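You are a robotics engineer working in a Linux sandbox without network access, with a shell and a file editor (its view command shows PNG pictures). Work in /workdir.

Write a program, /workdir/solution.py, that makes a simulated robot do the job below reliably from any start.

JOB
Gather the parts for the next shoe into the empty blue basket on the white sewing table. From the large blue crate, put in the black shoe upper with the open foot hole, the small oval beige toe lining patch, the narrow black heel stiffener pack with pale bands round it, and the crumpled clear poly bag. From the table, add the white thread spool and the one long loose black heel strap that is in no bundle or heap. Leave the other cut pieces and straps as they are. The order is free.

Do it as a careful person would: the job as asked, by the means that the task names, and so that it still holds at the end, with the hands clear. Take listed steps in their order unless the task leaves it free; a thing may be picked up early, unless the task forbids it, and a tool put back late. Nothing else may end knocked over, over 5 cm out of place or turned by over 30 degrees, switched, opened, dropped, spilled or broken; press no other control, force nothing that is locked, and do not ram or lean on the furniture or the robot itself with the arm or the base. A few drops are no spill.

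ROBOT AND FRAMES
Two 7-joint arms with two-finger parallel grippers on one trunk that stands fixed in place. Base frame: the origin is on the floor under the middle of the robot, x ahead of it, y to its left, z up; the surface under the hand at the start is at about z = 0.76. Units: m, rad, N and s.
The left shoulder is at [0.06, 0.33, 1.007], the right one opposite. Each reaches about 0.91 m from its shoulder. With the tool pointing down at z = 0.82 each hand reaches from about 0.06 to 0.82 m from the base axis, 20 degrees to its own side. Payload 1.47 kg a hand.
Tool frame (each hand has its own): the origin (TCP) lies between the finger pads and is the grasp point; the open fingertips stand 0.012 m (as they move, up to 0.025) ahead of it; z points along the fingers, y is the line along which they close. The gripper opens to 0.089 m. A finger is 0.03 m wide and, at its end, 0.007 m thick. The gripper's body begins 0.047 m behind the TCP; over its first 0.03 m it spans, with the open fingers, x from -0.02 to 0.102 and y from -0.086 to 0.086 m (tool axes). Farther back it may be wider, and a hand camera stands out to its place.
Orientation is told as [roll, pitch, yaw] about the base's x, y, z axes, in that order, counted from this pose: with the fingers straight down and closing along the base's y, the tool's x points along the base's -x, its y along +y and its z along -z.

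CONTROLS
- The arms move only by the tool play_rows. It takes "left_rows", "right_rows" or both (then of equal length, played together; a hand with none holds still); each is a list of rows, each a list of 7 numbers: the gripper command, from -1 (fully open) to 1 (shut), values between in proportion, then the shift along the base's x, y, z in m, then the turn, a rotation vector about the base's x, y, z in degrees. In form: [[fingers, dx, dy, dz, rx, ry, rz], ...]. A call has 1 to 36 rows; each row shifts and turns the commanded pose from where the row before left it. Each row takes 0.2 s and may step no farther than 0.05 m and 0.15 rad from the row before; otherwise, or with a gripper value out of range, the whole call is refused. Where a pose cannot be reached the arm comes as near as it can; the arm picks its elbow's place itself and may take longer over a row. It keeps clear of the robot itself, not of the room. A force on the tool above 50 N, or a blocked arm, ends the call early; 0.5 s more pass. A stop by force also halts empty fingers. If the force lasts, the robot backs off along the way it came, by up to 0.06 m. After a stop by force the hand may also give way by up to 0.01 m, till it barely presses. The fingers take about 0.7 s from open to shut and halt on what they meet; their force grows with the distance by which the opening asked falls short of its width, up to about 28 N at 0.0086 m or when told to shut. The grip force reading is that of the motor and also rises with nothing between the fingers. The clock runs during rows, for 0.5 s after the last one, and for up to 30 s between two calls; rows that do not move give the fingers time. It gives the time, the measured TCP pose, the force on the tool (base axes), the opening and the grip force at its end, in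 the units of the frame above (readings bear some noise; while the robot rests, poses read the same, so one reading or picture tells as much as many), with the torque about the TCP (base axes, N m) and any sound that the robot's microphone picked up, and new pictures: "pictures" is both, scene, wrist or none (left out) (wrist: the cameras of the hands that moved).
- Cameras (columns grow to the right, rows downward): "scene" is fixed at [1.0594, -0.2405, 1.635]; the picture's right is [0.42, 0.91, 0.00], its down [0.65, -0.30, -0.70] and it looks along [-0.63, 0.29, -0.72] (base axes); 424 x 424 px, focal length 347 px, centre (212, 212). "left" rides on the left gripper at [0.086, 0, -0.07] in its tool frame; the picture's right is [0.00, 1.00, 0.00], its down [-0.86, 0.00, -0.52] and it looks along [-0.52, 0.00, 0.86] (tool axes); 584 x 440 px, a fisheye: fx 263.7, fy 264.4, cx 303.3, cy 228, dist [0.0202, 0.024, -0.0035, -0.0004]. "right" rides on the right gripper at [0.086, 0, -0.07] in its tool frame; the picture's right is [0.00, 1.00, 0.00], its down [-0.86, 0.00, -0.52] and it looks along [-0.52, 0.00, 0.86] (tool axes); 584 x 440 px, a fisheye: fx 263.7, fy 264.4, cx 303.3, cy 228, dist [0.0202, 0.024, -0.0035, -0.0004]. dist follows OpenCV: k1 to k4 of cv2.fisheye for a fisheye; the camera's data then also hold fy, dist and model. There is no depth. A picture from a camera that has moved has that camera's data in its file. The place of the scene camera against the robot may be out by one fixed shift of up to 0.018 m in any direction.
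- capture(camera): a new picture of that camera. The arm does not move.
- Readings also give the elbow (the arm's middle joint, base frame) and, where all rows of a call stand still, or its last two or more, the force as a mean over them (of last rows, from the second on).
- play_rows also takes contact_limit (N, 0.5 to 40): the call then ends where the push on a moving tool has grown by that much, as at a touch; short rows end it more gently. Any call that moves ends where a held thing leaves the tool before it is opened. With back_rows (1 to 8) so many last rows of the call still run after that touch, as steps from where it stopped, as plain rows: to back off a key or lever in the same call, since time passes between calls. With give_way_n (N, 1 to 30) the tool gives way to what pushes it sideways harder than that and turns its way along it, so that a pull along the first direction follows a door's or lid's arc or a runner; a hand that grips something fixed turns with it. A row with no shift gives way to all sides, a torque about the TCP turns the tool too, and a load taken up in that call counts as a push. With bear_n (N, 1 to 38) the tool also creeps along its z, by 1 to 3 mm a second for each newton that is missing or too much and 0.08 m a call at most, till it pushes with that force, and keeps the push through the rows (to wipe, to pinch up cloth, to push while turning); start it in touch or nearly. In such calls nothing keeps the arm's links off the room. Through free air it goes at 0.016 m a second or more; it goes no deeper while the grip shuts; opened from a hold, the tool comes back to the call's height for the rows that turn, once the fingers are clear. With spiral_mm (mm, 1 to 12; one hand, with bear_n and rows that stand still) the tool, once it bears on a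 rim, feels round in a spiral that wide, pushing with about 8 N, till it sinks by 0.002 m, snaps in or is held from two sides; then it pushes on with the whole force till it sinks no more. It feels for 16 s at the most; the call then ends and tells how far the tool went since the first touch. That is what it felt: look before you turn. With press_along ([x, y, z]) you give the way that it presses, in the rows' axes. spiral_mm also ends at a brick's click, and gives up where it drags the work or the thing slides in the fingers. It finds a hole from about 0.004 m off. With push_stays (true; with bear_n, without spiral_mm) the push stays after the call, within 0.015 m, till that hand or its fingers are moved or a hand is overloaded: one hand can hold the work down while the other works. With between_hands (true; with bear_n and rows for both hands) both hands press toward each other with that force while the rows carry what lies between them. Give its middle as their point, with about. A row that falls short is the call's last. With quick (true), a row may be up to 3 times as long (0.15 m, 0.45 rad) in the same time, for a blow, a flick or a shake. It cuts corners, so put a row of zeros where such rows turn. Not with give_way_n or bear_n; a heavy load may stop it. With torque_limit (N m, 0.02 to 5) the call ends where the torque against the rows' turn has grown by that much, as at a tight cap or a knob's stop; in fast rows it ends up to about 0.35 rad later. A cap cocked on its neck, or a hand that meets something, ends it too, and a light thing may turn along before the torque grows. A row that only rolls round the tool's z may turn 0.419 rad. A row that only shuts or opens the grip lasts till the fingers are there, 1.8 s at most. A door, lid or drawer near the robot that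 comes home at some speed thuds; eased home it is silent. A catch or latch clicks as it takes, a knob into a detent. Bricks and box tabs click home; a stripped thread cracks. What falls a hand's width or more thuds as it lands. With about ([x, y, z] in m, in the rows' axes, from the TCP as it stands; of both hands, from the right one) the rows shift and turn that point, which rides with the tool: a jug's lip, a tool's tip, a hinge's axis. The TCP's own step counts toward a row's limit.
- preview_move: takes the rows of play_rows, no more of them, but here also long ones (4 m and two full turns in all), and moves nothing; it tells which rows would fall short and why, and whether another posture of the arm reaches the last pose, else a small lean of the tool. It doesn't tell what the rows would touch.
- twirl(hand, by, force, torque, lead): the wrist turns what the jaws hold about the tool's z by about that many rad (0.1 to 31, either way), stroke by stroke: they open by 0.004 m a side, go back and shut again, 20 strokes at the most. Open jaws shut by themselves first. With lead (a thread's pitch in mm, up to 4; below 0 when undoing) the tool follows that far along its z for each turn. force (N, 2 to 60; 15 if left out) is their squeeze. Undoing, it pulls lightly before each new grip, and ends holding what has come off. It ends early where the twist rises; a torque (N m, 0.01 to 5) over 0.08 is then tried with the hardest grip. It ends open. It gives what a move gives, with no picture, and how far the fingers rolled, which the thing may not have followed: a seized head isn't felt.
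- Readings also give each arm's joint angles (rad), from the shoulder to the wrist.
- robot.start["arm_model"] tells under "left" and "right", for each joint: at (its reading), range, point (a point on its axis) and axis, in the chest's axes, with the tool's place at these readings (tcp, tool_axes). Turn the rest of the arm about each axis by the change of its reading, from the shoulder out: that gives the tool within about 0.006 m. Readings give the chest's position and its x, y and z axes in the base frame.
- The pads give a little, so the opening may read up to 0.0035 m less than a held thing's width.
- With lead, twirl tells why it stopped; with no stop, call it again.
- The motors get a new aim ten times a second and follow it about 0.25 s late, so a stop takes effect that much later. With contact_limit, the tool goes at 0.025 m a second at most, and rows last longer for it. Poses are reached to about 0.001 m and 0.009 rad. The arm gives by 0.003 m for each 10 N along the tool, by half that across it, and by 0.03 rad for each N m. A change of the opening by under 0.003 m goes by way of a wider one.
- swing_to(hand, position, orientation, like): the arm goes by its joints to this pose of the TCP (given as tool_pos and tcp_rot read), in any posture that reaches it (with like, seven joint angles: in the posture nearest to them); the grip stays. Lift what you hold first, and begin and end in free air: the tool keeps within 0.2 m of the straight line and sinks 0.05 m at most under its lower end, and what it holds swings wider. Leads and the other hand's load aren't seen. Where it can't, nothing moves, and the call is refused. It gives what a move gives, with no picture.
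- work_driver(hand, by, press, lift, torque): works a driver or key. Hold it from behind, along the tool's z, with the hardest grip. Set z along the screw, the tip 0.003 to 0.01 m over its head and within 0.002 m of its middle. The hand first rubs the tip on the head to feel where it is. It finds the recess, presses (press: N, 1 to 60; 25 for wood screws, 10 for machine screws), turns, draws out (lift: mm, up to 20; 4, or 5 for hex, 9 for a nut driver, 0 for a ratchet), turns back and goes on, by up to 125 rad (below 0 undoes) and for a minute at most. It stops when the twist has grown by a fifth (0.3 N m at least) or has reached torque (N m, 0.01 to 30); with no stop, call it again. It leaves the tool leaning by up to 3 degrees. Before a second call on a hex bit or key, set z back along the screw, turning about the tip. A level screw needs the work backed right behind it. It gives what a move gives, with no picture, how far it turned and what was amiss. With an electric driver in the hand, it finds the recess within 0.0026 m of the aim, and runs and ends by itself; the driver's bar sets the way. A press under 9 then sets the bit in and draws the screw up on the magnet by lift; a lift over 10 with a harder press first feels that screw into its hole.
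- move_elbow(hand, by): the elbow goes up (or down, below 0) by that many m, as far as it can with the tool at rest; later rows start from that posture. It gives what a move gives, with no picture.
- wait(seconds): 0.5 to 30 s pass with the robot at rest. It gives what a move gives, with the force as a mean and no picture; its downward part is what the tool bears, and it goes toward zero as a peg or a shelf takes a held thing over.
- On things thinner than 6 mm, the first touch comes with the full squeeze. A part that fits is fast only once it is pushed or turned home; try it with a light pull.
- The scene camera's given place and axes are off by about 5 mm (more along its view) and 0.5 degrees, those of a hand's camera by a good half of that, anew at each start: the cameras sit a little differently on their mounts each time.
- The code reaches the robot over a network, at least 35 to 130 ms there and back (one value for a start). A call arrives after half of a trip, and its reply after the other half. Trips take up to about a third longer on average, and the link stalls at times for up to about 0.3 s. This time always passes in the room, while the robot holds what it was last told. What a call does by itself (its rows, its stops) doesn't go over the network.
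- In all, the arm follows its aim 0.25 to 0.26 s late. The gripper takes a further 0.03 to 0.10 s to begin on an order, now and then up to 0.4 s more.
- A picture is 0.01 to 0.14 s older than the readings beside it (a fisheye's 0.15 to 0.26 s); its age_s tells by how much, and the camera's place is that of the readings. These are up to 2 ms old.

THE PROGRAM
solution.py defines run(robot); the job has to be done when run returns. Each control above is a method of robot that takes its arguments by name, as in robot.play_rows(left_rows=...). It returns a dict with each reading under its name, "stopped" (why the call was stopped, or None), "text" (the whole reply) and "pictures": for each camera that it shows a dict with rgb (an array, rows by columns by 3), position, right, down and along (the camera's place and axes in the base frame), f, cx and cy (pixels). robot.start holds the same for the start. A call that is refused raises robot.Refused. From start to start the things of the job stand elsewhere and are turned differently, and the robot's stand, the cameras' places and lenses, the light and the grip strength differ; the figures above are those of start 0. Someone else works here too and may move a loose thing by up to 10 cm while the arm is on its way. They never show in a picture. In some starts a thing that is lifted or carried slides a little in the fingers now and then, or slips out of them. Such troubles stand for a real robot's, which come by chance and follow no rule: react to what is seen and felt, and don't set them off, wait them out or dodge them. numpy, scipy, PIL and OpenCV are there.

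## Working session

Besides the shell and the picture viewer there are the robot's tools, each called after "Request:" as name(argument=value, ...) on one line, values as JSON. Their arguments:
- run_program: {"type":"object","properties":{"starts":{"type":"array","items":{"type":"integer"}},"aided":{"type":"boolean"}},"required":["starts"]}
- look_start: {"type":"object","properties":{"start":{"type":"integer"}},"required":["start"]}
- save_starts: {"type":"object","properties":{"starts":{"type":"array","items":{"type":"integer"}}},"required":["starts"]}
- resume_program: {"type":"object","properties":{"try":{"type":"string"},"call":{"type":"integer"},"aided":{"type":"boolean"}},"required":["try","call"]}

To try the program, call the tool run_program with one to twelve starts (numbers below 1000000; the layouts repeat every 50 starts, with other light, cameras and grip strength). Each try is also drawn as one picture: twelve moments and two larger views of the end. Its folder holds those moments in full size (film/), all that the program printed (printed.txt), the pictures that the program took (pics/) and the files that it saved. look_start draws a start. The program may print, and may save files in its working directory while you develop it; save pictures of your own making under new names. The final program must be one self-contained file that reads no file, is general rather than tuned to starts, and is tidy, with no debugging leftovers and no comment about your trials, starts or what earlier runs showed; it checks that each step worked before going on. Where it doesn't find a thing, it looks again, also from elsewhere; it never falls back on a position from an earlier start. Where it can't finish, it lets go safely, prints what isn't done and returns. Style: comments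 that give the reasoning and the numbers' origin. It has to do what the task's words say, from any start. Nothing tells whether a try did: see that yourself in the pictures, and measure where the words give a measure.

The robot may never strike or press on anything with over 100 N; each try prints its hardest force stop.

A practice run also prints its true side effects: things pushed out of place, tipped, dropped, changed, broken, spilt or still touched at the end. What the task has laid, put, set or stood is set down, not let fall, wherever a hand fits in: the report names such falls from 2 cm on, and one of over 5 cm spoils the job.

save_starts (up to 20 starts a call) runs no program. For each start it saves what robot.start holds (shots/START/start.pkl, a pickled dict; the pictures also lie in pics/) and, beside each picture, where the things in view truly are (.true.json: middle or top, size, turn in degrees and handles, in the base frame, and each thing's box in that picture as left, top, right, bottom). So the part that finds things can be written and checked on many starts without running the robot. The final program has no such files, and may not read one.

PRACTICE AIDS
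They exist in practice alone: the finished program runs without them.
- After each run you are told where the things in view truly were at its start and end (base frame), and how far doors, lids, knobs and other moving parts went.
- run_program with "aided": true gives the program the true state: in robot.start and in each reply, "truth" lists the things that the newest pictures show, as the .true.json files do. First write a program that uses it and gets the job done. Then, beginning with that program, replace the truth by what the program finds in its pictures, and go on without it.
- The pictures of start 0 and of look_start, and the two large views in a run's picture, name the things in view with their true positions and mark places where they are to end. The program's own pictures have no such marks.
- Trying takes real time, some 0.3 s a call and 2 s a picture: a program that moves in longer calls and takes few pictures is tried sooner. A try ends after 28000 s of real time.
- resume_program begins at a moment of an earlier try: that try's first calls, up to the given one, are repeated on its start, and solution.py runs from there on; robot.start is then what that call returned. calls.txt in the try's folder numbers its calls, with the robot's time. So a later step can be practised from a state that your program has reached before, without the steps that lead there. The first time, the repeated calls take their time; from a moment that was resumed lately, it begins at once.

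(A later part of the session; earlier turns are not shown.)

View /workdir/viz/lay.png

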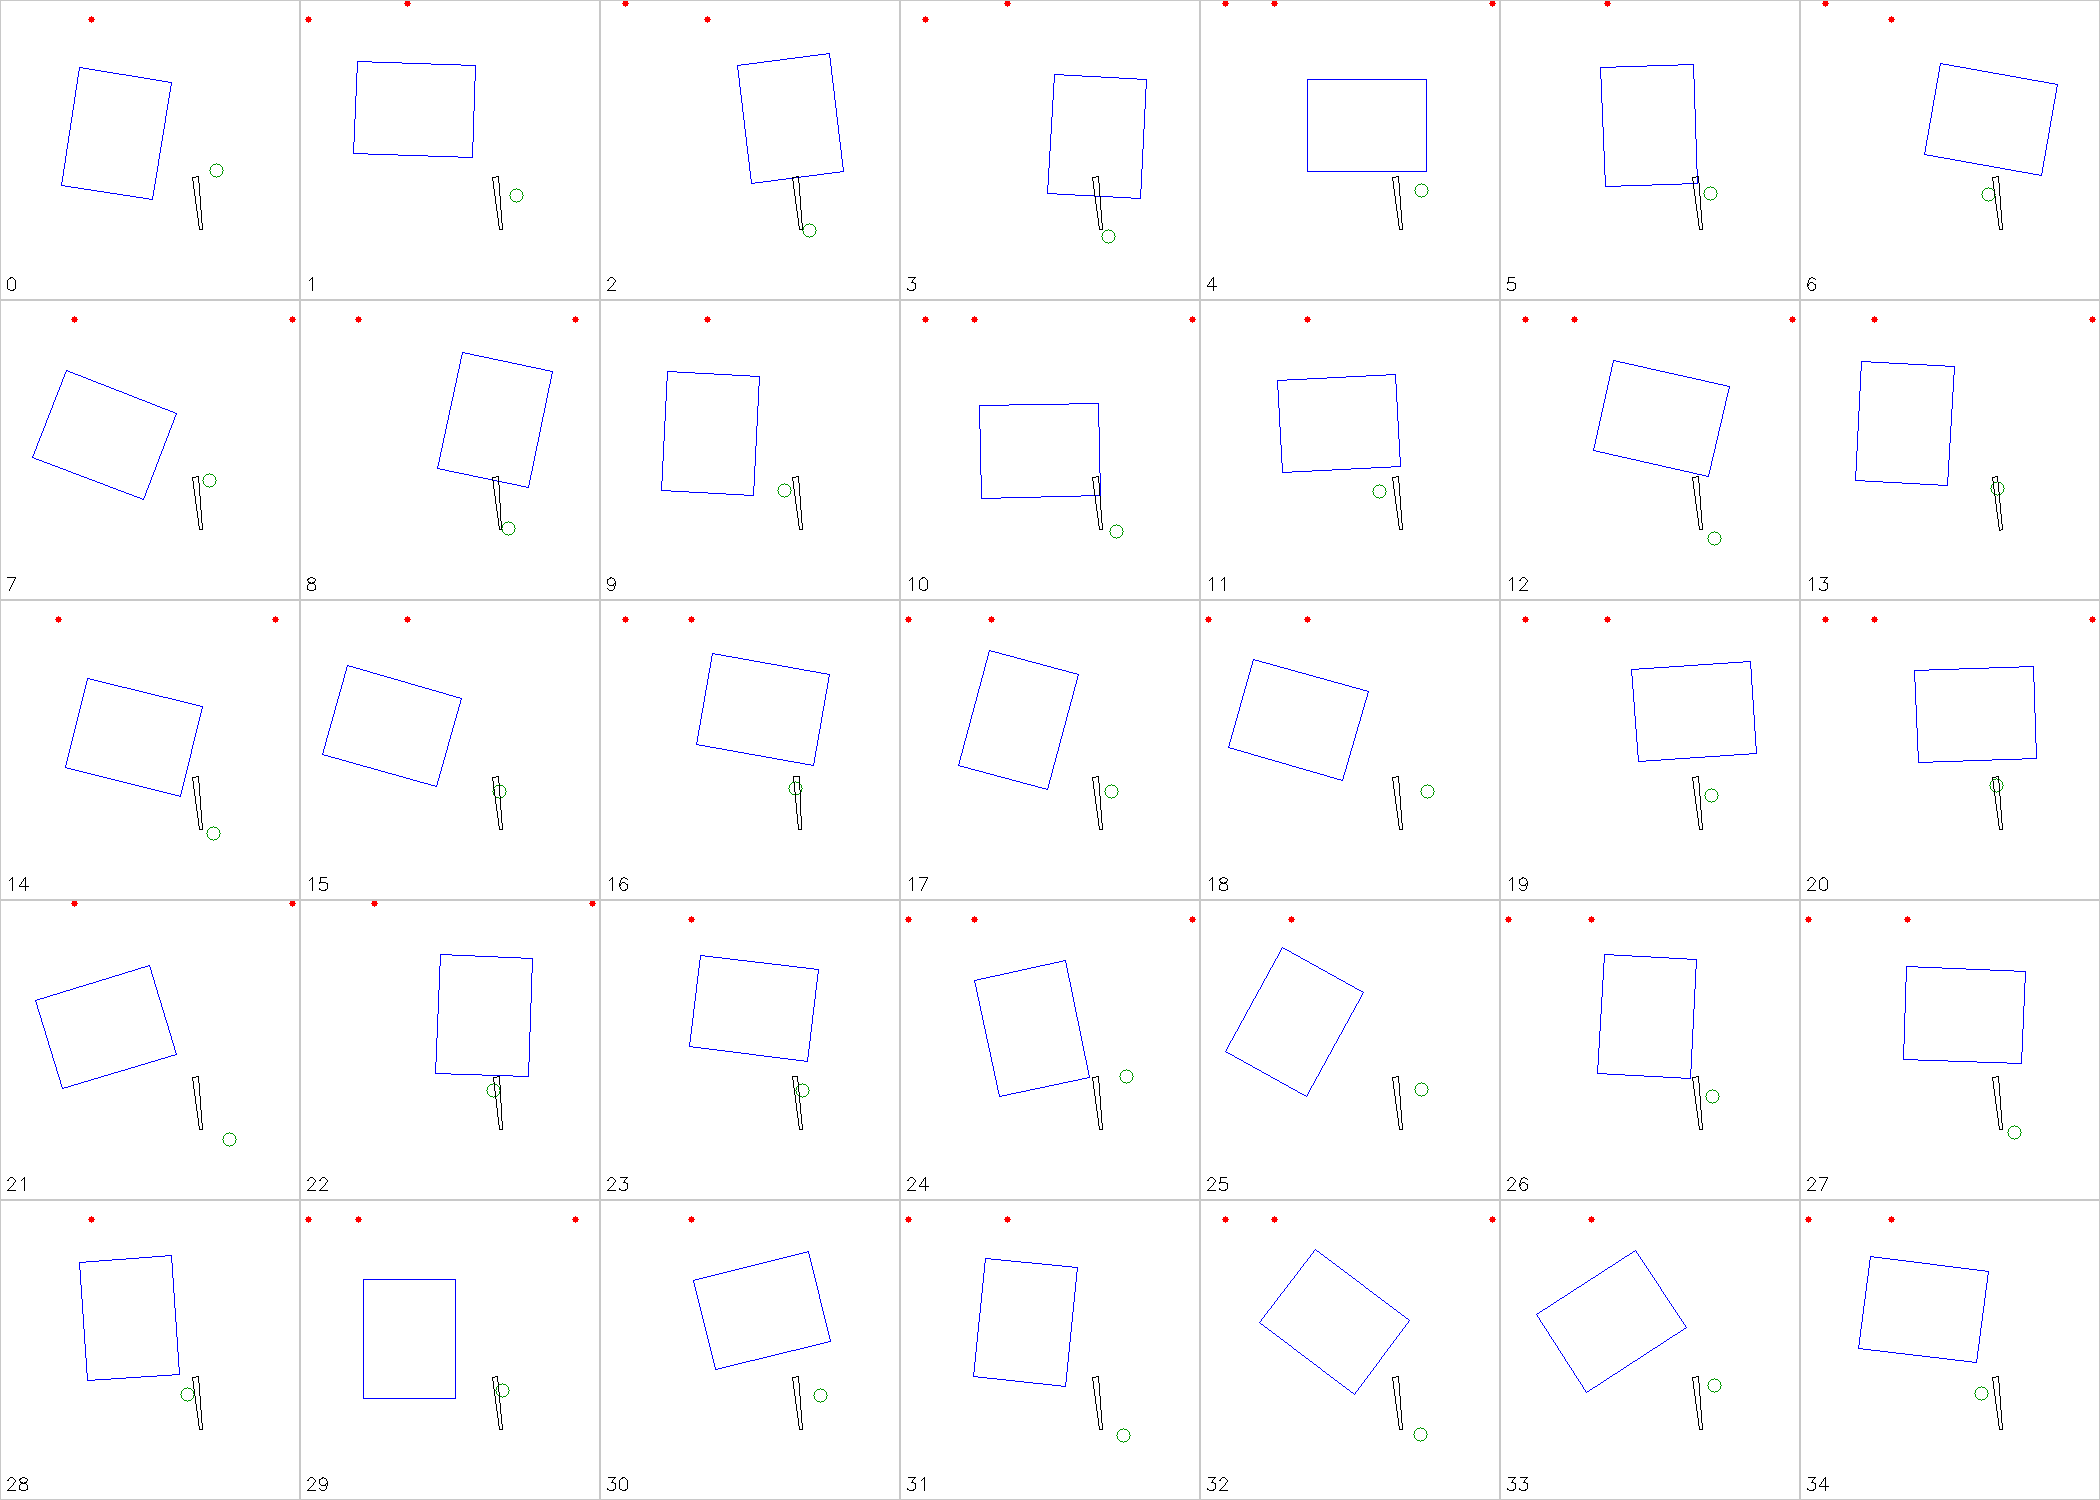

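```bash
cd /workdir; cat > dev/base.py <<'E'
import numpy as np, pickle, cv2
from scipy.spatial.transform import Rotation as Rot
R0=np.diag([-1.,1,-1])
def ori(yaw=0,pitch=0,roll=0):
    "degrees; lean first (pitch>0: fingers toward the camera side), then yaw"
    return Rot.from_euler('xyz',[roll,pitch,yaw],degrees=True).as_matrix()@R0
class Arm:
    def __init__(s,robot,hand):
        s.r=robot;s.h=hand;s.last=robot.start;s.g=-1.;s.log=[]
    @property
    def p(s): return np.array(s.last[s.h+'_tool_pos'],float)
    @property
    def R(s): return Rot.from_euler('xyz',s.last[s.h+'_tcp_rot']).as_matrix()@R0
    def rows(s,p,R,step=0.04,turn=0.14,g=None):
        d=np.array(p)-s.p; w=Rot.from_matrix(R@s.R.T).as_rotvec()
        n=max(1,int(np.ceil(max(np.linalg.norm(d)/step,np.linalg.norm(w)/turn))))
        return [[s.g if g is None else g,*(d/n),*np.degrees(w/n)]]*n
    def play(s,rows,**k):
        rows=[[float(v) for v in r] for r in rows]
        for i in range(0,len(rows),36):
            s.last=s.r.play_rows(**{s.h+'_rows':rows[i:i+36]},**k)
            if s.last['stopped']: print('STOP',s.last['stopped']);break
        return s.last
    def go(s,p,R=None,step=0.04,**k):
        R=s.R if R is None else R
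        o=s.play(s.rows(p,R,step),**k)
        print('go',np.round(p,3),'->',s.p,s.last[s.h+'_tcp_rot'],'F',s.last[s.h+'_force'],'gap',s.last[s.h+'_finger_gap'],s.last[s.h+'_grip_force'],'q',s.last[s.h+'_joint angles'])
        return o
    def grip(s,gap,n=1,**k):
        s.g=float(np.clip(1-2*gap/0.089,-1,1))
        o=s.play([[s.g,0,0,0,0,0,0]]*n,**k)
        print('grip',gap,'->',s.last[s.h+'_finger_gap'],s.last[s.h+'_grip_force'],'F',s.last[s.h+'_force'],s.p)
        return o
    def snap(s,cam=None):
        s.r.play_rows(**{s.h+'_rows':[[s.g,0,0,0,0,0,0]]})
        o=s.r.capture(camera=cam or s.h)
        return o
E
cat dev/base.py > solution.py; cat >> solution.py <<'E'
def run(robot):
    L=Arm(robot,'left')
    out=[]
    for p,y,pi in [((0.50,0.35,1.10),0,0),((0.62,0.42,1.00),0,15),((0.60,0.25,1.00),0,15),((0.52,0.45,0.92),0,0),((0.58,0.45,0.86),0,0),((0.60,0.45,0.76),0,0),((0.66,0.40,0.80),0,0),((0.66,0.33,0.80),-90,0),((0.66,0.36,0.80),-45,0),((0.66,0.36,0.92),0,0),((0.69,0.26,0.88),0,0),((0.62,0.08,0.98),0,0),((0.65,0.0,0.92),0,0)]:
        L.go(p,ori(y,pi)); o=L.snap(); out.append(o)
    print(o['text']); print(o.keys())
    print(L.last['text'])
    print(robot.preview_move(left_rows=[[-1,0.2,0.3,-0.2,0,0,0]]))
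E
```

```text
(no output)
```

Request:
run_program(starts=[0], aided=true)

```text
start 0: the program ran to its end; ended at 30 s after 40 calls; force stops 0; side effects: none; picture: runs/003_start0/film.png
truly, at the start (base frame, m): shoe upper middle [0.536, 0.453, 0.674]; blue basket middle [0.405, -0.254, 0.813], turned -9.0 degrees; toe lining patch middle [0.648, 0.244, 0.719]; black heel stiffener pack middle [0.679, 0.247, 0.689], turned -90.0 degrees; empty poly bag middle [0.78, 0.33, 0.676]; white thread spool middle [0.516, 0.049, 0.786], turned -105.0 degrees; long loose heel strap middle [0.616, -0.004, 0.761]; eye guard middle [0.673, -0.363, 0.988], turned to 0.0 degrees (shut 0.0, open 80.0)
truly, at the end (base frame, m): shoe upper middle [0.536, 0.453, 0.674]; blue basket middle [0.405, -0.254, 0.813], turned -9.0 degrees; toe lining patch middle [0.648, 0.244, 0.719]; black heel stiffener pack middle [0.679, 0.247, 0.689], turned -90.0 degrees; empty poly bag middle [0.78, 0.33, 0.676]; white thread spool middle [0.516, 0.049, 0.786], turned -105.0 degrees; long loose heel strap middle [0.616, -0.004, 0.761]; pink-lined heel strap middle [0.732, -0.051, 0.773]; pink-lined heel strap middle [0.735, -0.053, 0.776]; pink-lined heel strap middle [0.732, -0.055, 0.77]; pink-lined heel strap middle [0.732, -0.069, 0.778]; banded heel strap middle [0.733, -0.051, 0.767]; pink-lined heel strap middle [0.735, -0.066, 0.773]; pink-lined heel strap middle [0.734, -0.053, 0.764]; banded heel strap middle [0.743, -0.065, 0.776]; pink-lined heel strap middle [0.729, -0.053, 0.762]
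truly, parts that move: eye guard turns from 0 (shut) to 80 (open) degrees: 0 at the start, 0 to 0 on the way, 0 at the end
, 0.273, 0.719], [0.601, 0.269, 0.719], [0.602, 0.216, 0.719]], 'top_z': 0.719}, {'name': 'black heel stiffener pack', 'centre': [0.679, 0.247, 0.689], 'size': [0.066, 0.19, 0.06], 'yaw': -90.0, 'tilt': 0, 'foot_top_z': [0.659, 0.719]}, {'name': 'empty poly bag', 'centre': [0.78, 0.33, 0.676], 'corners': [[0.85, 0.281, 0.659], [0.838, 0.395, 0.673], [0.708, 0.371, 0.685], [0.713, 0.28, 0.663]], 'top_z': 0.712}, {'name': 'white thread spool', 'centre': [0.516, 0.049, 0.786], 'size': [0.041, 0.041, 0.052], 'yaw': -105.0, 'tilt': 0, 'foot_top_z': [0.76, 0.812]}, {'name': 'long loose heel strap', 'centre': [0.616, -0.004, 0.761], 'corners': [[0.696, -0.002, 0.761], [0.696, 0.008, 0.761], [0.536, -0.006, 0.761], [0.538, -0.023, 0.761]], 'top_z': 0.761}, {'name': 'pink-lined heel strap', 'centre': [0.732, -0.051, 0.773], 'corners': [[0.807, -0.013, 0.772], [0.803, -0.006, 0.772], [0.651, -0.08, 0.773], [0.658, -0.092, 0.773]], 'top_z': 0.773}, {'name': 'pink-lined heel strap', 'centre': [0.735, -0.053, 0.776], 'corners': [[0.806, -0.02, 0.775], [0.802, -0.014, 0.775], [0.663, -0.082, 0.775], [0.67, -0.093, 0.775]], 'top_z': 0.776}, {'name': 'pink-lined heel strap', 'centre': [0.732, -0.055, 0.77], 'corners': [[0.81, -0.018, 0.77], [0.806, -0.011, 0.77], [0.652, -0.089, 0.77], [0.659, -0.101, 0.77]], 'top_z': 0.77}, {'name': 'pink-lined heel strap', 'centre': [0.732, -0.069, 0.778], 'corners': [[0.804, -0.022, 0.778], [0.8, -0.015, 0.778], [0.662, -0.122, 0.777], [0.669, -0.133, 0.777]], 'top_z': 0.779}, {'name': 'banded heel strap', 'centre': [0.733, -0.051, 0.767], 'corners': [[0.802, -0.017, 0.767], [0.798, -0.01, 0.767], [0.657, -0.076, 0.767], [0.664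, -0.088, 0.767]], 'top_z': 0.768}, {'name': 'pink-lined heel strap', 'centre': [0.735, -0.066, 0.773], 'corners': [[0.812, -0.025, 0.772], [0.808, -0.018, 0.773], [0.655, -0.101, 0.773], [0.662, -0.113, 0.772]], 'top_z': 0.773}, {'name': 'pink-lined heel strap', 'centre': [0.734, -0.053, 0.764], 'corners': [[0.815, -0.016, 0.764], [0.81, -0.009, 0.764], [0.652, -0.088, 0.764], [0.659, -0.099, 0.764]], 'top_z': 0.765}, {'name': 'banded heel strap', 'centre': [0.743, -0.065, 0.776], 'corners': [[0.817, -0.029, 0.775], [0.813, -0.022, 0.775], [0.669, -0.103, 0.775], [0.676, -0.115, 0.775]], 'top_z': 0.776}, {'name': 'pink-lined heel strap', 'centre': [0.729, -0.053, 0.762], 'corners': [[0.806, -0.015, 0.761], [0.802, -0.008, 0.761], [0.647, -0.081, 0.761], [0.654, -0.093, 0.761]], 'top_z': 0.763}], 'pictures': {}}
```

```bash
cd /workdir; ls runs/003_start0 runs/003_start0/pics runs/003_start0/film; cut -c1-420 runs/003_start0/printed.txt; head -20 runs/003_start0/calls.txt | cut -c1-200
```

```text
runs/003_start0:
calls.txt
film
film.png
pics
printed.txt
solution.py

runs/003_start0/film:
00_0s.png
01_5s.png
02_5s.png
03_10s.png
04_10s.png
05_16s.png
06_16s.png
07_22s.png
08_22s.png
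09_28s.png
10_28s.png
11_30s.png

runs/003_start0/pics:
000_left.json
000_left.png
000_right.json
000_right.png
000_scene.json
000_scene.png
003_left.json
003_left.png
007_left.json
007_left.png
010_left.json
010_left.png
014_left.json
014_left.png
017_left.json
017_left.png
020_left.json
020_left.png
024_left.json
024_left.png
027_left.json
027_left.png
030_left.json
030_left.png
034_left.json
034_left.png
037_left.json
037_left.png
041_left.json
041_left.png
044_left.json
044_left.png
go [0.5  0.35 1.1 ] -> [0.4994 0.3491 1.1004] [0.0, 0.002, 0.0] F [-1.2, -0.8, 0.0] gap 0.0887 0.0 q [1.388, -0.426, -1.148, 1.777, -0.386, 1.553, -2.859]
go [0.62 0.42 1.  ] -> [0.6206 0.422  1.0017] [-0.002, 0.263, 0.003] F [0.8, 0.2, 0.0] gap 0.0887 0.1 q [2.436, -0.853, -2.016, 1.03, -0.698, 1.888, -2.946]
go [0.6  0.25 1.  ] -> [0.5994 0.25   0.9957] [0.009, 0.263, 0.002] F [0.4, 0.6, 0.2] gap 0.0887 0.0 q [2.585, -0.785, -1.965, 1.23, -0.592, 1.785, -2.628]
go [0.52 0.45 0.92] -> [0.5199 0.4508 0.9249] [-0.009, -0.004, -0.005] F [0.4, -0.4, 0.2] gap 0.0887 0.1 q [1.518, -0.641, -1.569, 2.049, -0.689, 1.189, -2.901]
go [0.58 0.45 0.86] -> [0.5794 0.447  0.8582] [0.003, 0.003, -0.002] F [-0.7, -0.5, 0.7] gap 0.0887 0.1 q [1.897, -0.757, -1.908, 1.885, -0.808, 1.119, -2.834]
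go [0.6  0.45 0.76] -> [0.6    0.4503 0.7607] [0.003, 0.003, 0.0] F [-0.6, 0.4, 0.4] gap 0.0887 0.0 q [2.059, -0.934, -2.112, 1.822, -0.972, 0.993, -2.768]
go [0.66 0.4  0.8 ] -> [0.6599 0.4027 0.7969] [0.0, -0.005, 0.001] F [0.6, 0.1, -0.2] gap 0.0887 0.1 q [2.258, -0.99, -2.091, 1.583, -0.93, 1.129, -2.745]
go [0.66 0.33 0.8 ] -> [0.661  0.3763 0.801 ] [-0.002, -0.011, -0.499] F [0.0, 0.9, 0.1] gap 0.0887 0.1 q [2.164, -1.491, -1.546, 1.555, -1.491, 1.587, -3.061]
go [0.66 0.36 0.8 ] -> [0.6607 0.3755 0.8007] [-0.002, -0.009, -0.5] F [1.3, 0.6, -0.5] gap 0.0887 0.1 q [2.173, -1.578, -1.463, 1.555, -1.578, 1.67, -3.056]
go [0.66 0.36 0.92] -> [0.6602 0.3646 0.9196] [0.003, 0.004, 0.001] F [-0.6, 2.1, -0.2] gap 0.0887 0.1 q [2.253, -1.401, -1.33, 1.428, -1.435, 1.834, -2.562]
go [0.69 0.26 0.88] -> [0.6892 0.2591 0.8792] [0.002, 0.0, 0.003] F [0.2, 0.4, 0.0] gap 0.0887 0.0 q [2.503, -1.435, -1.41, 1.309, -1.48, 1.761, -2.447]
go [0.62 0.08 0.98] -> [0.6214 0.0782 0.9793] [-0.007, 0.002, -0.005] F [0.0, -0.3, -0.2] gap 0.0887 0.1 q [2.822, -1.267, -1.344, 1.23, -1.344, 1.873, -2.164]
go [0.65 0.   0.92] -> [0.6452 0.0138 0.9306] [0.002, 0.003, 0.005] F [-0.3, -0.1, -0.2] gap 0.0887 0.1 q [3.07, -1.222, -1.63, 0.983, -1.244, 1.717, -2.213]
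taken
dict_keys(['stopped', 'text', 'taken', 'truth', 'pictures'])
time: 29.2
left_tool_pos: [0.6452, 0.0138, 0.9306]
left_tcp_rot: [0.002, 0.003, 0.005]
left_force: [-0.3, -0.1, -0.2]
left_torque: [0.02, 0.0, -0.02]
left_finger_gap: 0.0887
left_grip_force: 0.1
left_joint angles: [3.07, -1.222, -1.63, 0.983, -1.244, 1.717, -2.213]
left_elbow: [0.3373, 0.2991, 1.106]
left hand out of reach, approached as far as the arm can: row 3 (row 3: joint 1 at its end (1 is at the shoulder); short by 0.016 m and 0.0 rad)
right_tool_pos: [0.3879, -0.0538, 1.0882]
right_tcp_rot: [0.0, 0.0, 0.0]
right_force: [0.9, 1.0, -0.6]
right_torque: [0.0, 0.01, -0.01]
right_finger_gap: 0.0889
right_grip_force: 0.1
right_joint angles: [0.628, -0.168, 0.065, 1.873, 0.01, 1.436, -2.449]
right_elbow: [0.0609, -0.3241, 1.3021]
left joints allow a turn about the tool's z of: [0.873, -5.236]
chest position: [0.0, -0.0, 1.007]
chest axes: [[1.0, 0.0, 0.0], [0.0, 1.0, 0.0001], [0.0, -0.0001, 1.0]]
{'stopped': None, 'text': 'left hand would fall short: row 1 (row 1: joint 1 at its end (1 is at the shoulder); short by 0.145 m and 0.0 rad; no clear posture reaches the last pose from here)', 'left hand would fall short': 'row 1 (row 1: joint 1 at its end (1 is at the shoulder); short by 0.145 m and 0.0 rad; no clear posture reaches the last pose from here)', 'truth': [{'name': 'shoe upper', 'centre': [0.536, 0.453
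1 2.0 s play_rows
2 2.8 s play_rows
3 2.8 s capture
4 4.4 s play_rows
5 5.2 s play_rows
6 5.3 s capture
7 6.8 s play_rows
8 7.6 s play_rows
9 7.7 s capture
10 9.5 s play_rows
11 10.3 s play_rows
12 10.4 s capture
13 11.6 s play_rows
14 12.4 s play_rows
15 12.4 s capture
16 13.6 s play_rows
17 14.4 s play_rows
18 14.5 s capture
19 15.7 s play_rows
20 16.5 s play_rows
```

View /workdir/runs/003_start0/film.png

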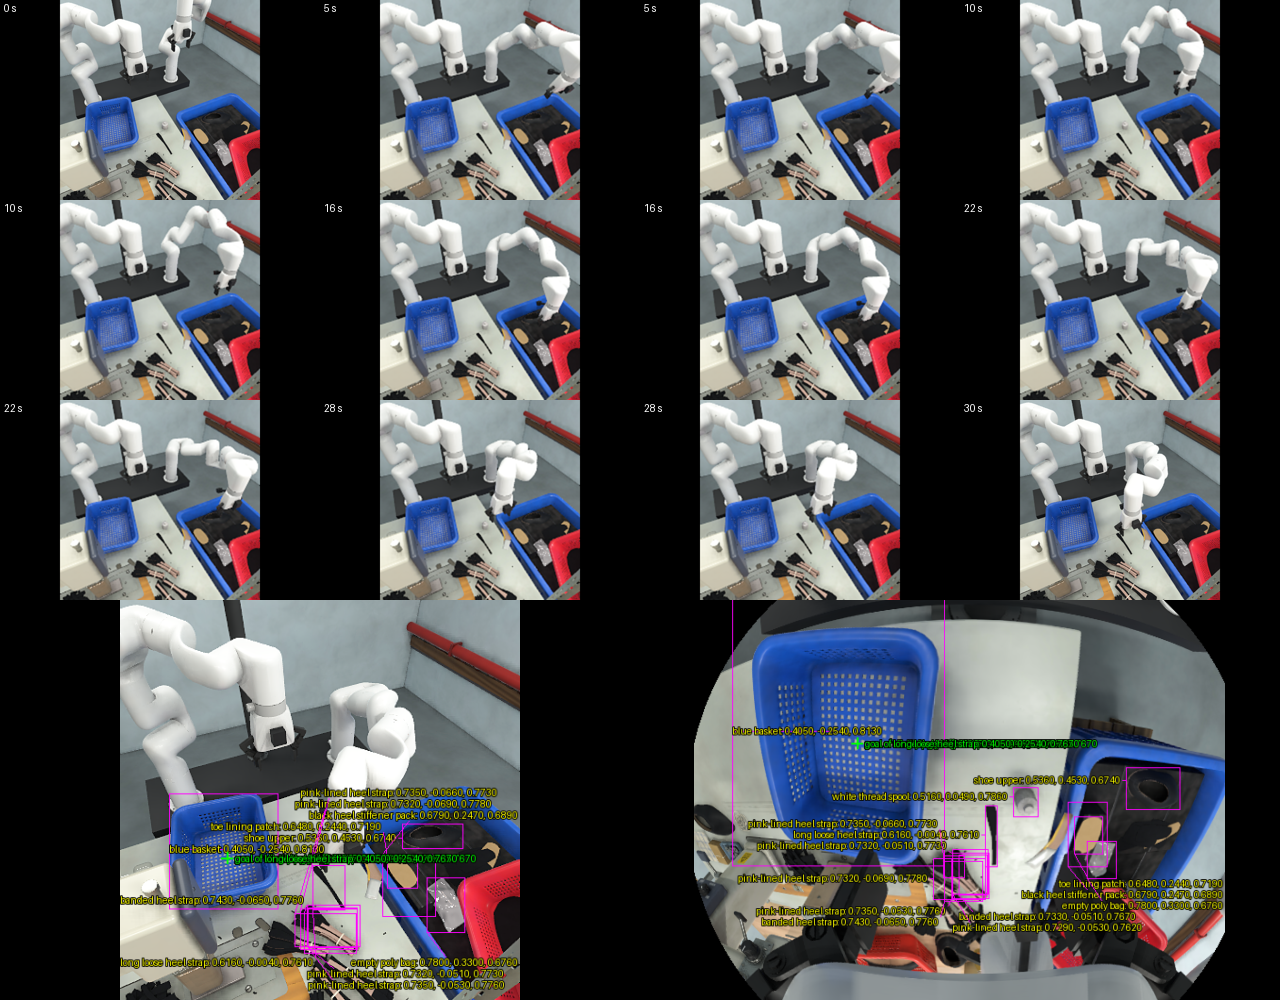

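```bash
cd /workdir; cat > dev/mont.py <<'E'
import sys,cv2,numpy as np,glob
# usage: mont.py out cols scale gamma files...
out,cols,sc,gm=sys.argv[1],int(sys.argv[2]),float(sys.argv[3]),float(sys.argv[4])
ims=[]
for f in sys.argv[5:]:
    im=cv2.imread(f); im=(255*(im/255.)**gm).astype(np.uint8)
    im=cv2.resize(im,None,fx=sc,fy=sc,interpolation=cv2.INTER_CUBIC if sc>1 else cv2.INTER_AREA)
    cv2.putText(im,'/'.join(f.split('/')[-3:]).replace('/pics','').replace('.png',''),(3,14),0,0.5,(0,255,255),1); ims.append(im)
H=max(i.shape[0] for i in ims);W=max(i.shape[1] for i in ims)
ims=[np.pad(i,((0,H-i.shape[0]),(0,W-i.shape[1]),(0,0))) for i in ims]
while len(ims)%cols: ims.append(np.zeros_like(ims[0]))
cv2.imwrite(out,np.vstack([np.hstack(ims[r:r+cols]) for r in range(0,len(ims),cols)]))
E
P=runs/003_start0/pics; python3 dev/mont.py viz/a.png 2 1.5 0.7 $P/007_left.png $P/010_left.png $P/017_left.png $P/020_left.png;  python3 dev/mont.py viz/b.png 2 1.5 0.7 $P/024_left.png $P/030_left.png $P/037_left.png $P/044_left.png
```

```text
(no output)
```

View /workdir/viz/a.png

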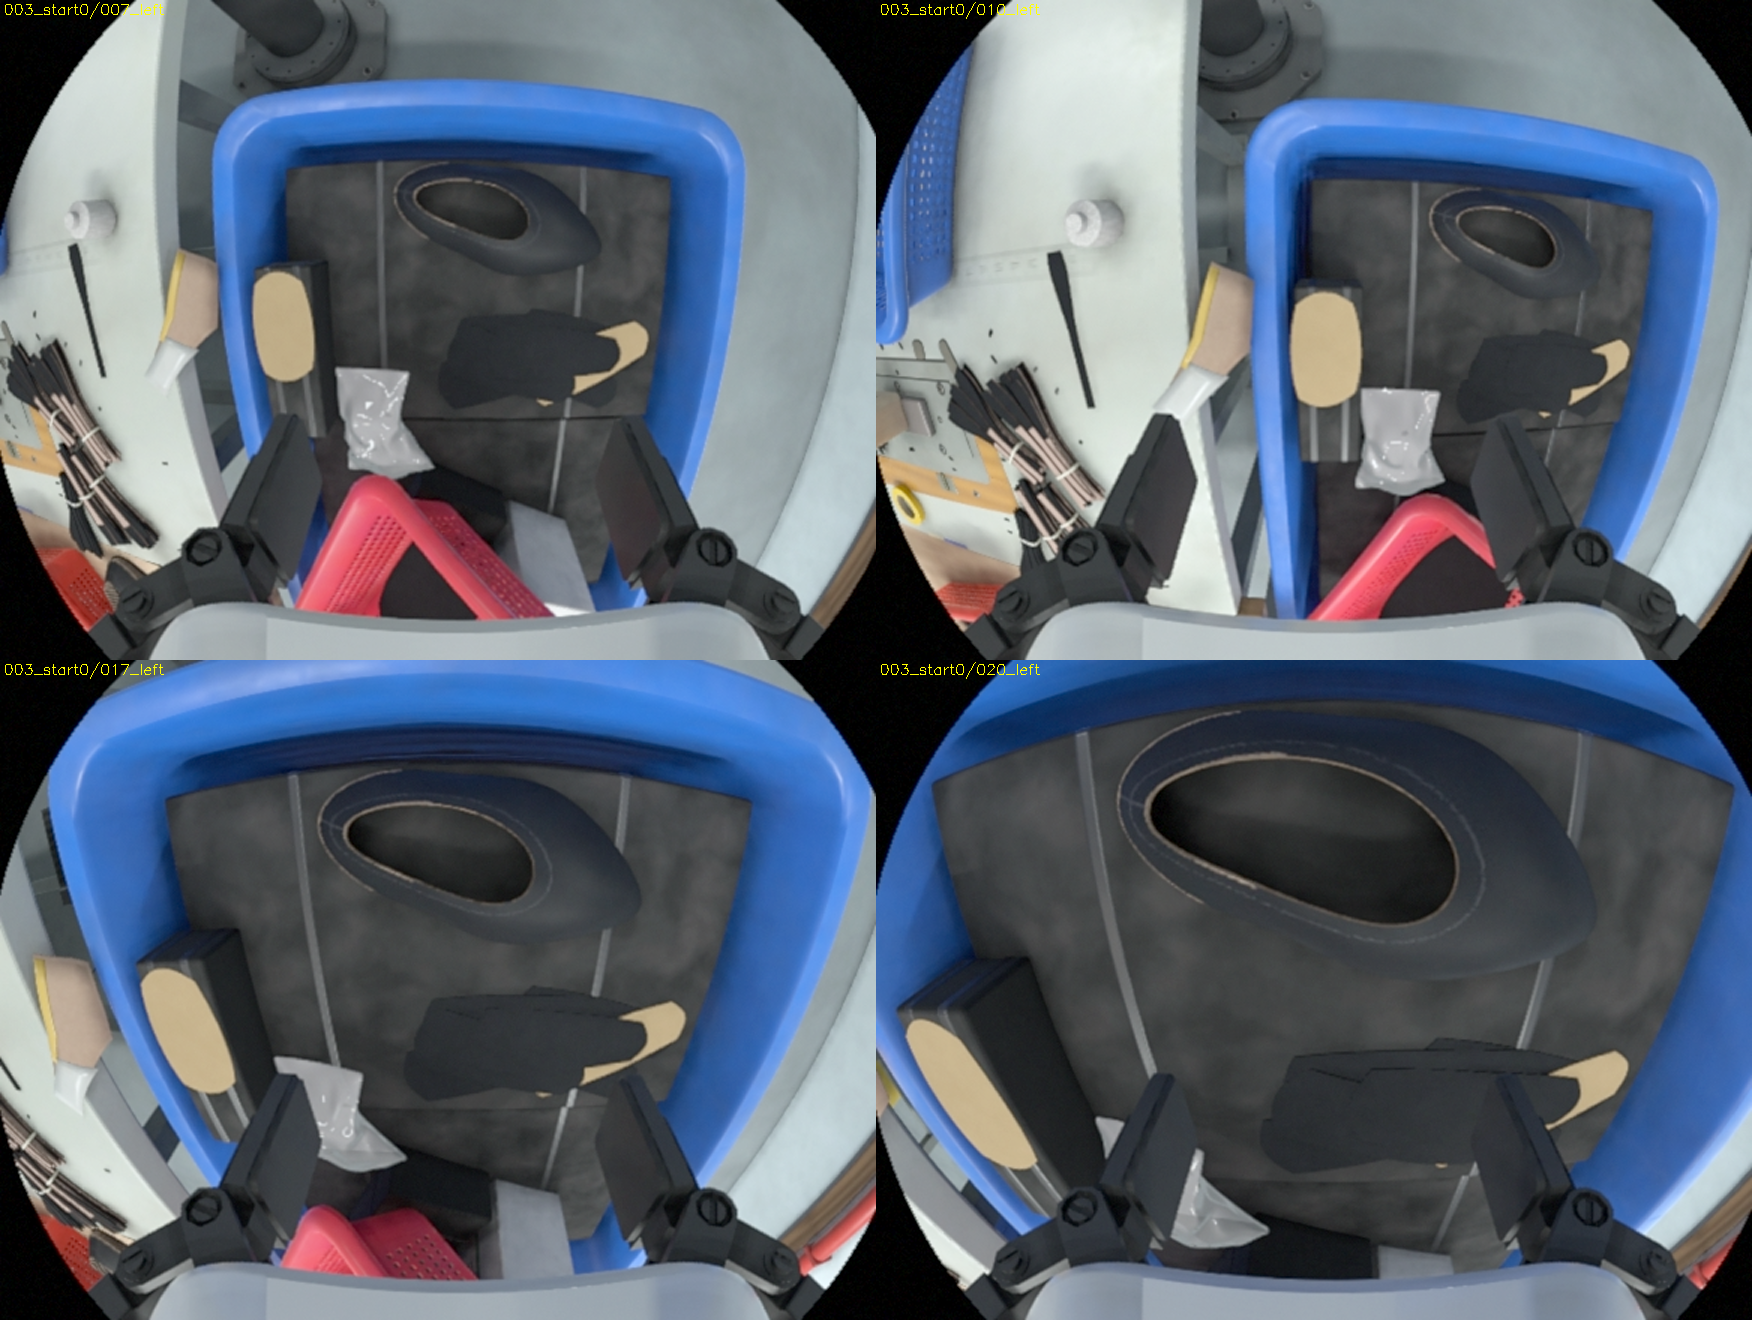

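View /workdir/viz/b.png

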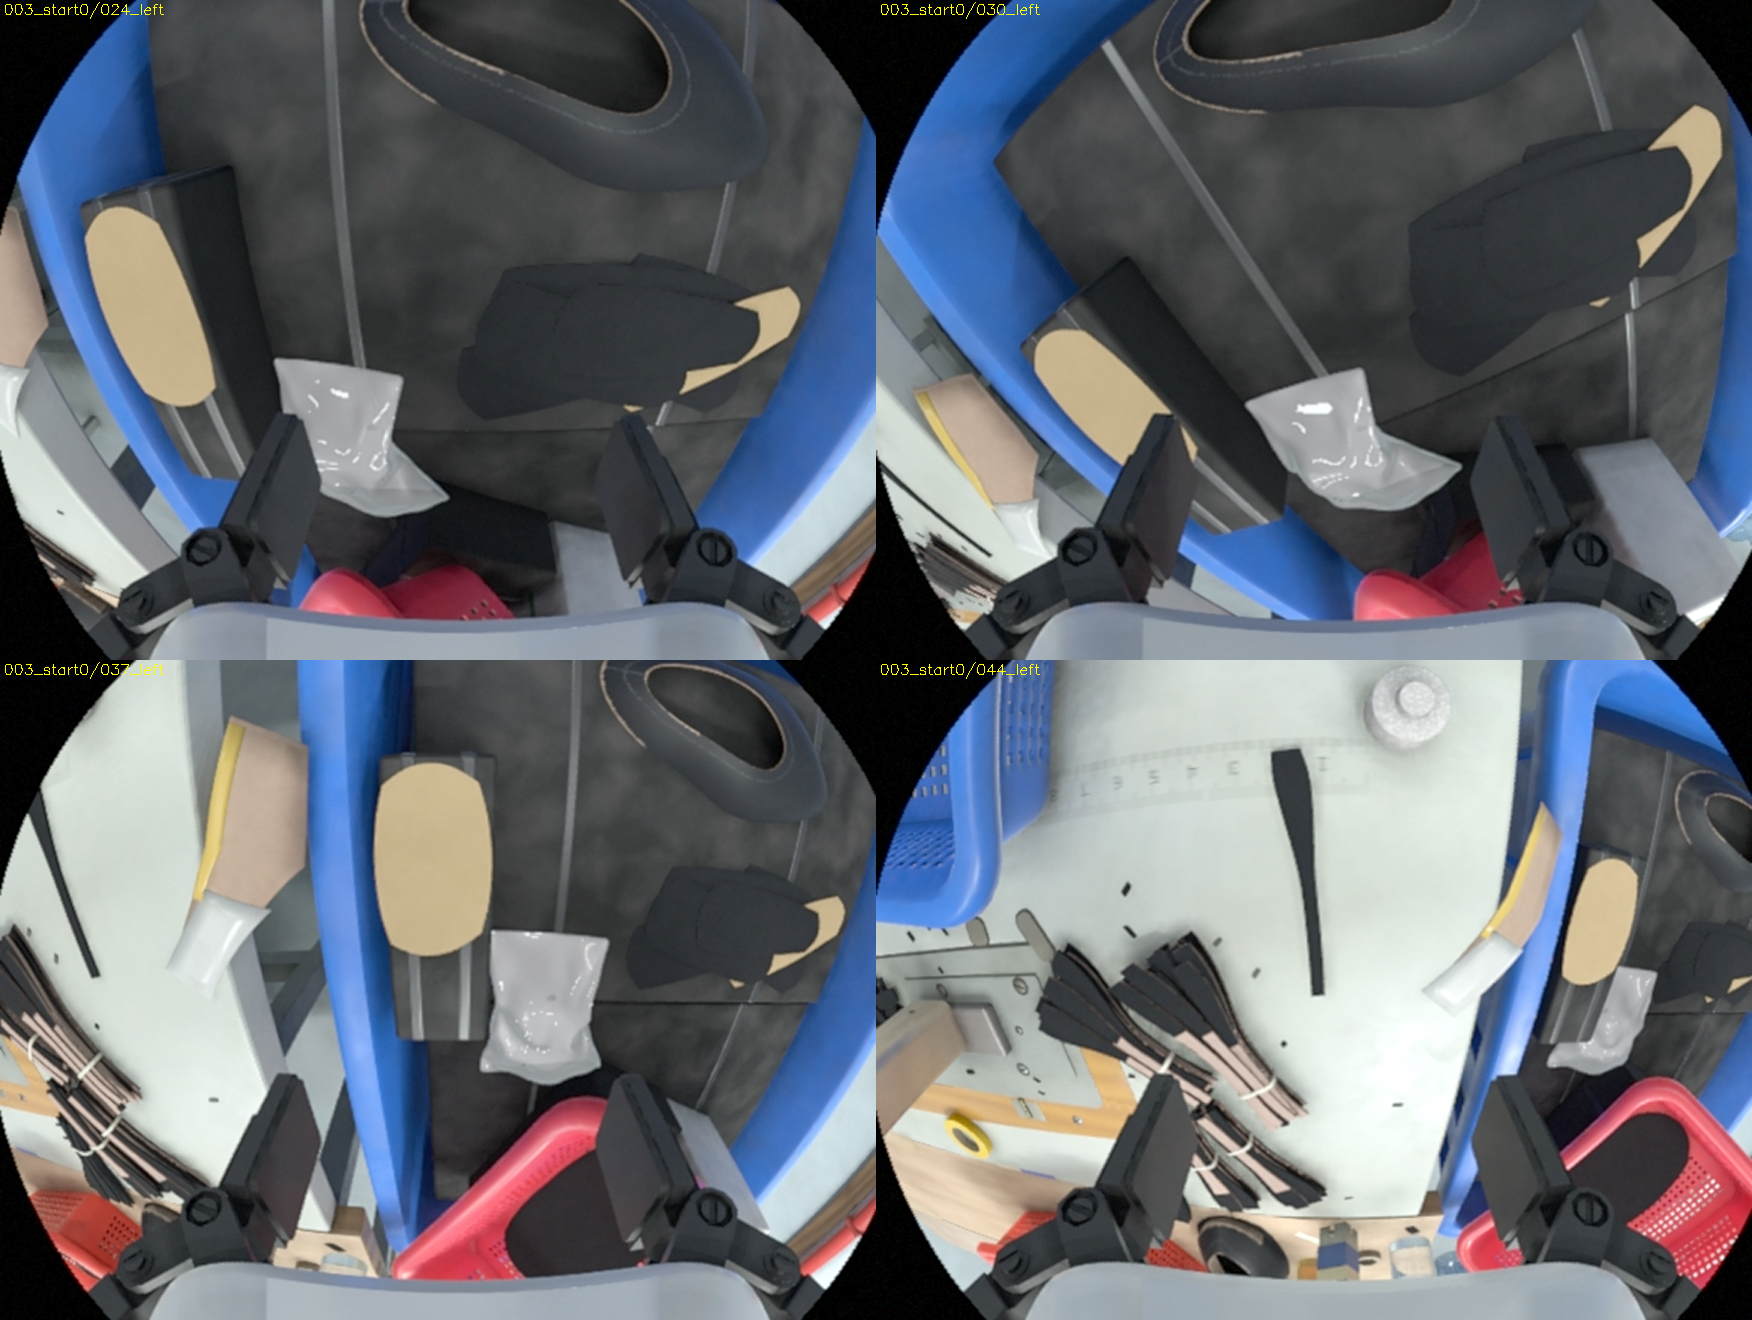

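```bash
cd /workdir; cat > dev/cam.py <<'E'
import numpy as np,cv2,json
def load(path):
    path=path.replace('.png','')
    c=json.load(open(path+'.json'))
    for k in ['position','right','down','along']: c[k]=np.array(c[k],float)
    c['rgb']=cv2.imread(path+'.png')[:,:,::-1].copy()
    return c
def project(c,P):
    d=np.asarray(P,float)-c['position']
    x,y,z=d@c['right'],d@c['down'],d@c['along']
    if 'dist' in c:
        r=np.hypot(x,y)+1e-12;t=np.arctan2(r,z);k=c['dist']
        td=t*(1+k[0]*t**2+k[1]*t**4+k[2]*t**6+k[3]*t**8)
        return np.stack([c['cx']+c['f']*td*x/r,c['cy']+c['fy']*td*y/r],-1)
    return np.stack([c['cx']+c['f']*x/z,c['cy']+c['f']*y/z],-1)
def ray(c,uv):
    uv=np.asarray(uv,float)
    a=(uv[...,0]-c['cx'])/c['f'];b=(uv[...,1]-c['cy'])/c.get('fy',c['f'])
    if 'dist' in c:
        td=np.hypot(a,b)+1e-12;t=td.copy();k=c['dist']
        for _ in range(12): t=td/(1+k[0]*t**2+k[1]*t**4+k[2]*t**6+k[3]*t**8)
        s=np.sin(t)/td; a,b,z=a*s,b*s,np.cos(t)
    else: z=np.ones_like(a)
    d=a[...,None]*c['right']+b[...,None]*c['down']+z[...,None]*c['along']
    return d/np.linalg.norm(d,axis=-1,keepdims=True)
def onplane(c,uv,z):
    d=ray(c,uv); return c['position']+d*((z-c['position'][2])/d[...,2])[...,None]
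def tri(obs):
    A=np.zeros((3,3));b=np.zeros(3)
    for c,uv in obs:
        d=ray(c,uv);M=np.eye(3)-np.outer(d,d);A+=M;b+=M@c['position']
    P=np.linalg.solve(A,b)
    return P,[float(np.linalg.norm(project(c,P)-uv).round(1)) for c,uv in obs]
def ortho(c,z,x0,x1,y0,y1,res=0.001):
    X,Y=np.meshgrid(np.arange(x0,x1,res),np.arange(y0,y1,res),indexing='ij')
    uv=project(c,np.stack([X,Y,np.full_like(X,z)],-1)).astype(np.float32)
    return cv2.remap(c['rgb'],uv[...,0],uv[...,1],cv2.INTER_CUBIC)
def grid(im,x0,y0,res,step=0.05):
    im=im.copy()
    for x in np.arange(np.ceil(x0/step)*step,x0+im.shape[0]*res,step):
        r=int(round((x-x0)/res)); im[r:r+1,::4]=(0,255,0); cv2.putText(im,'%.2f'%x,(0,r-2),0,0.4,(255,255,0))
    for y in np.arange(np.ceil(y0/step)*step,y0+im.shape[1]*res,step):
        r=int(round((y-y0)/res)); im[::4,r:r+1]=(0,255,0); cv2.putText(im,'%.2f'%y,(r+2,10),0,0.4,(255,255,0))
    return im
def gam(im,g=0.7): return (255*(im/255.)**g).astype(np.uint8)
def save(f,im): cv2.imwrite(f,np.ascontiguousarray(im[:,:,::-1]))
E
cat > dev/t4.py <<'E'
from cam import *
P='runs/003_start0/pics/'
C={k:load(P+'%03d_left'%k) for k in [3,7,10,14,17,20,24,27,30,34,37,41,44]}
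def a(k,u,v,ox=0,oy=0): return (C[k],np.array([(u-ox)/1.5,(v-oy)/1.5]))
print('floor corner near right',tri([a(7,286,169),a(17,167,800,0,660),a(20,934,784,876,660),a(30,996,160,876,0),a(10,1311,179,876)]))
print('floor corner near left',tri([a(7,669,178),a(17,750,802,0,660),a(20,1733,785,876,660),a(10,1651,211,876)]))
print('bag corner',tri([a(7,336,368),a(17,275,1057,0,660),a(24,276,360),a(30,1246,403,876),a(37,492,931,0,660),a(10,1363,390,876)]))
print('bag corner2',tri([a(7,408,372),a(17,362,1073,0,660),a(24,402,376),a(30,1363,369,876),a(37,608,938,0,660),a(10,1439,391,876)]))
print('bag corner3',tri([a(7,434,468),a(17,405,1161,0,660),a(24,448,497),a(30,1461,466,876),a(37,600,1067,0,660),a(10,1445,485,876)]))
print('yellow corner',tri([a(7,178,252),a(17,35,957,0,660),a(30,917,392,876),a(37,231,717,0,660),a(10,1211,262,876)]))
print('red corner',tri([a(7,373,477),a(17,322,1207,0,660),a(24,337,570),a(37,585,1098,0,660),a(10,1432,495,876)]))
for z in [0.76,0.78,0.80]:
    ims=[ortho(C[k],z,0.38,1.0,0.05,0.75,0.001) for k in [7,41,3]]
    m=np.stack([((i[...,2].astype(int)-i[...,0])>50)*255 for i in ims],-1).astype(np.uint8)
    save('viz/z%d.png'%(z*100),grid(m,0.38,0.05,0.001))
E
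PYTHONPATH=dev python3 dev/t4.py; python3 dev/mont.py viz/a.png 3 1 1 viz/z76.png viz/z78.png viz/z80.png
```

```text
Traceback (most recent call last):
  File "/workdir/dev/t4.py", line 1, in <module>
    from cam import *
  File "/workdir/dev/cam.py", line 1, in <module>
    import numpy as np,cv2,json
ModuleNotFoundError: No module named 'cv2'
[ WARN:0@0.019] global loadsave.cpp:275 findDecoder imread_('viz/z76.png'): can't open/read file: check file path/integrity
Traceback (most recent call last):
  File "/workdir/dev/mont.py", line 6, in <module>
    im=cv2.imread(f); im=(255*(im/255.)**gm).astype(np.uint8)
                               ~~^~~~~
TypeError: unsupported operand type(s) for /: 'NoneType' and 'float'
```

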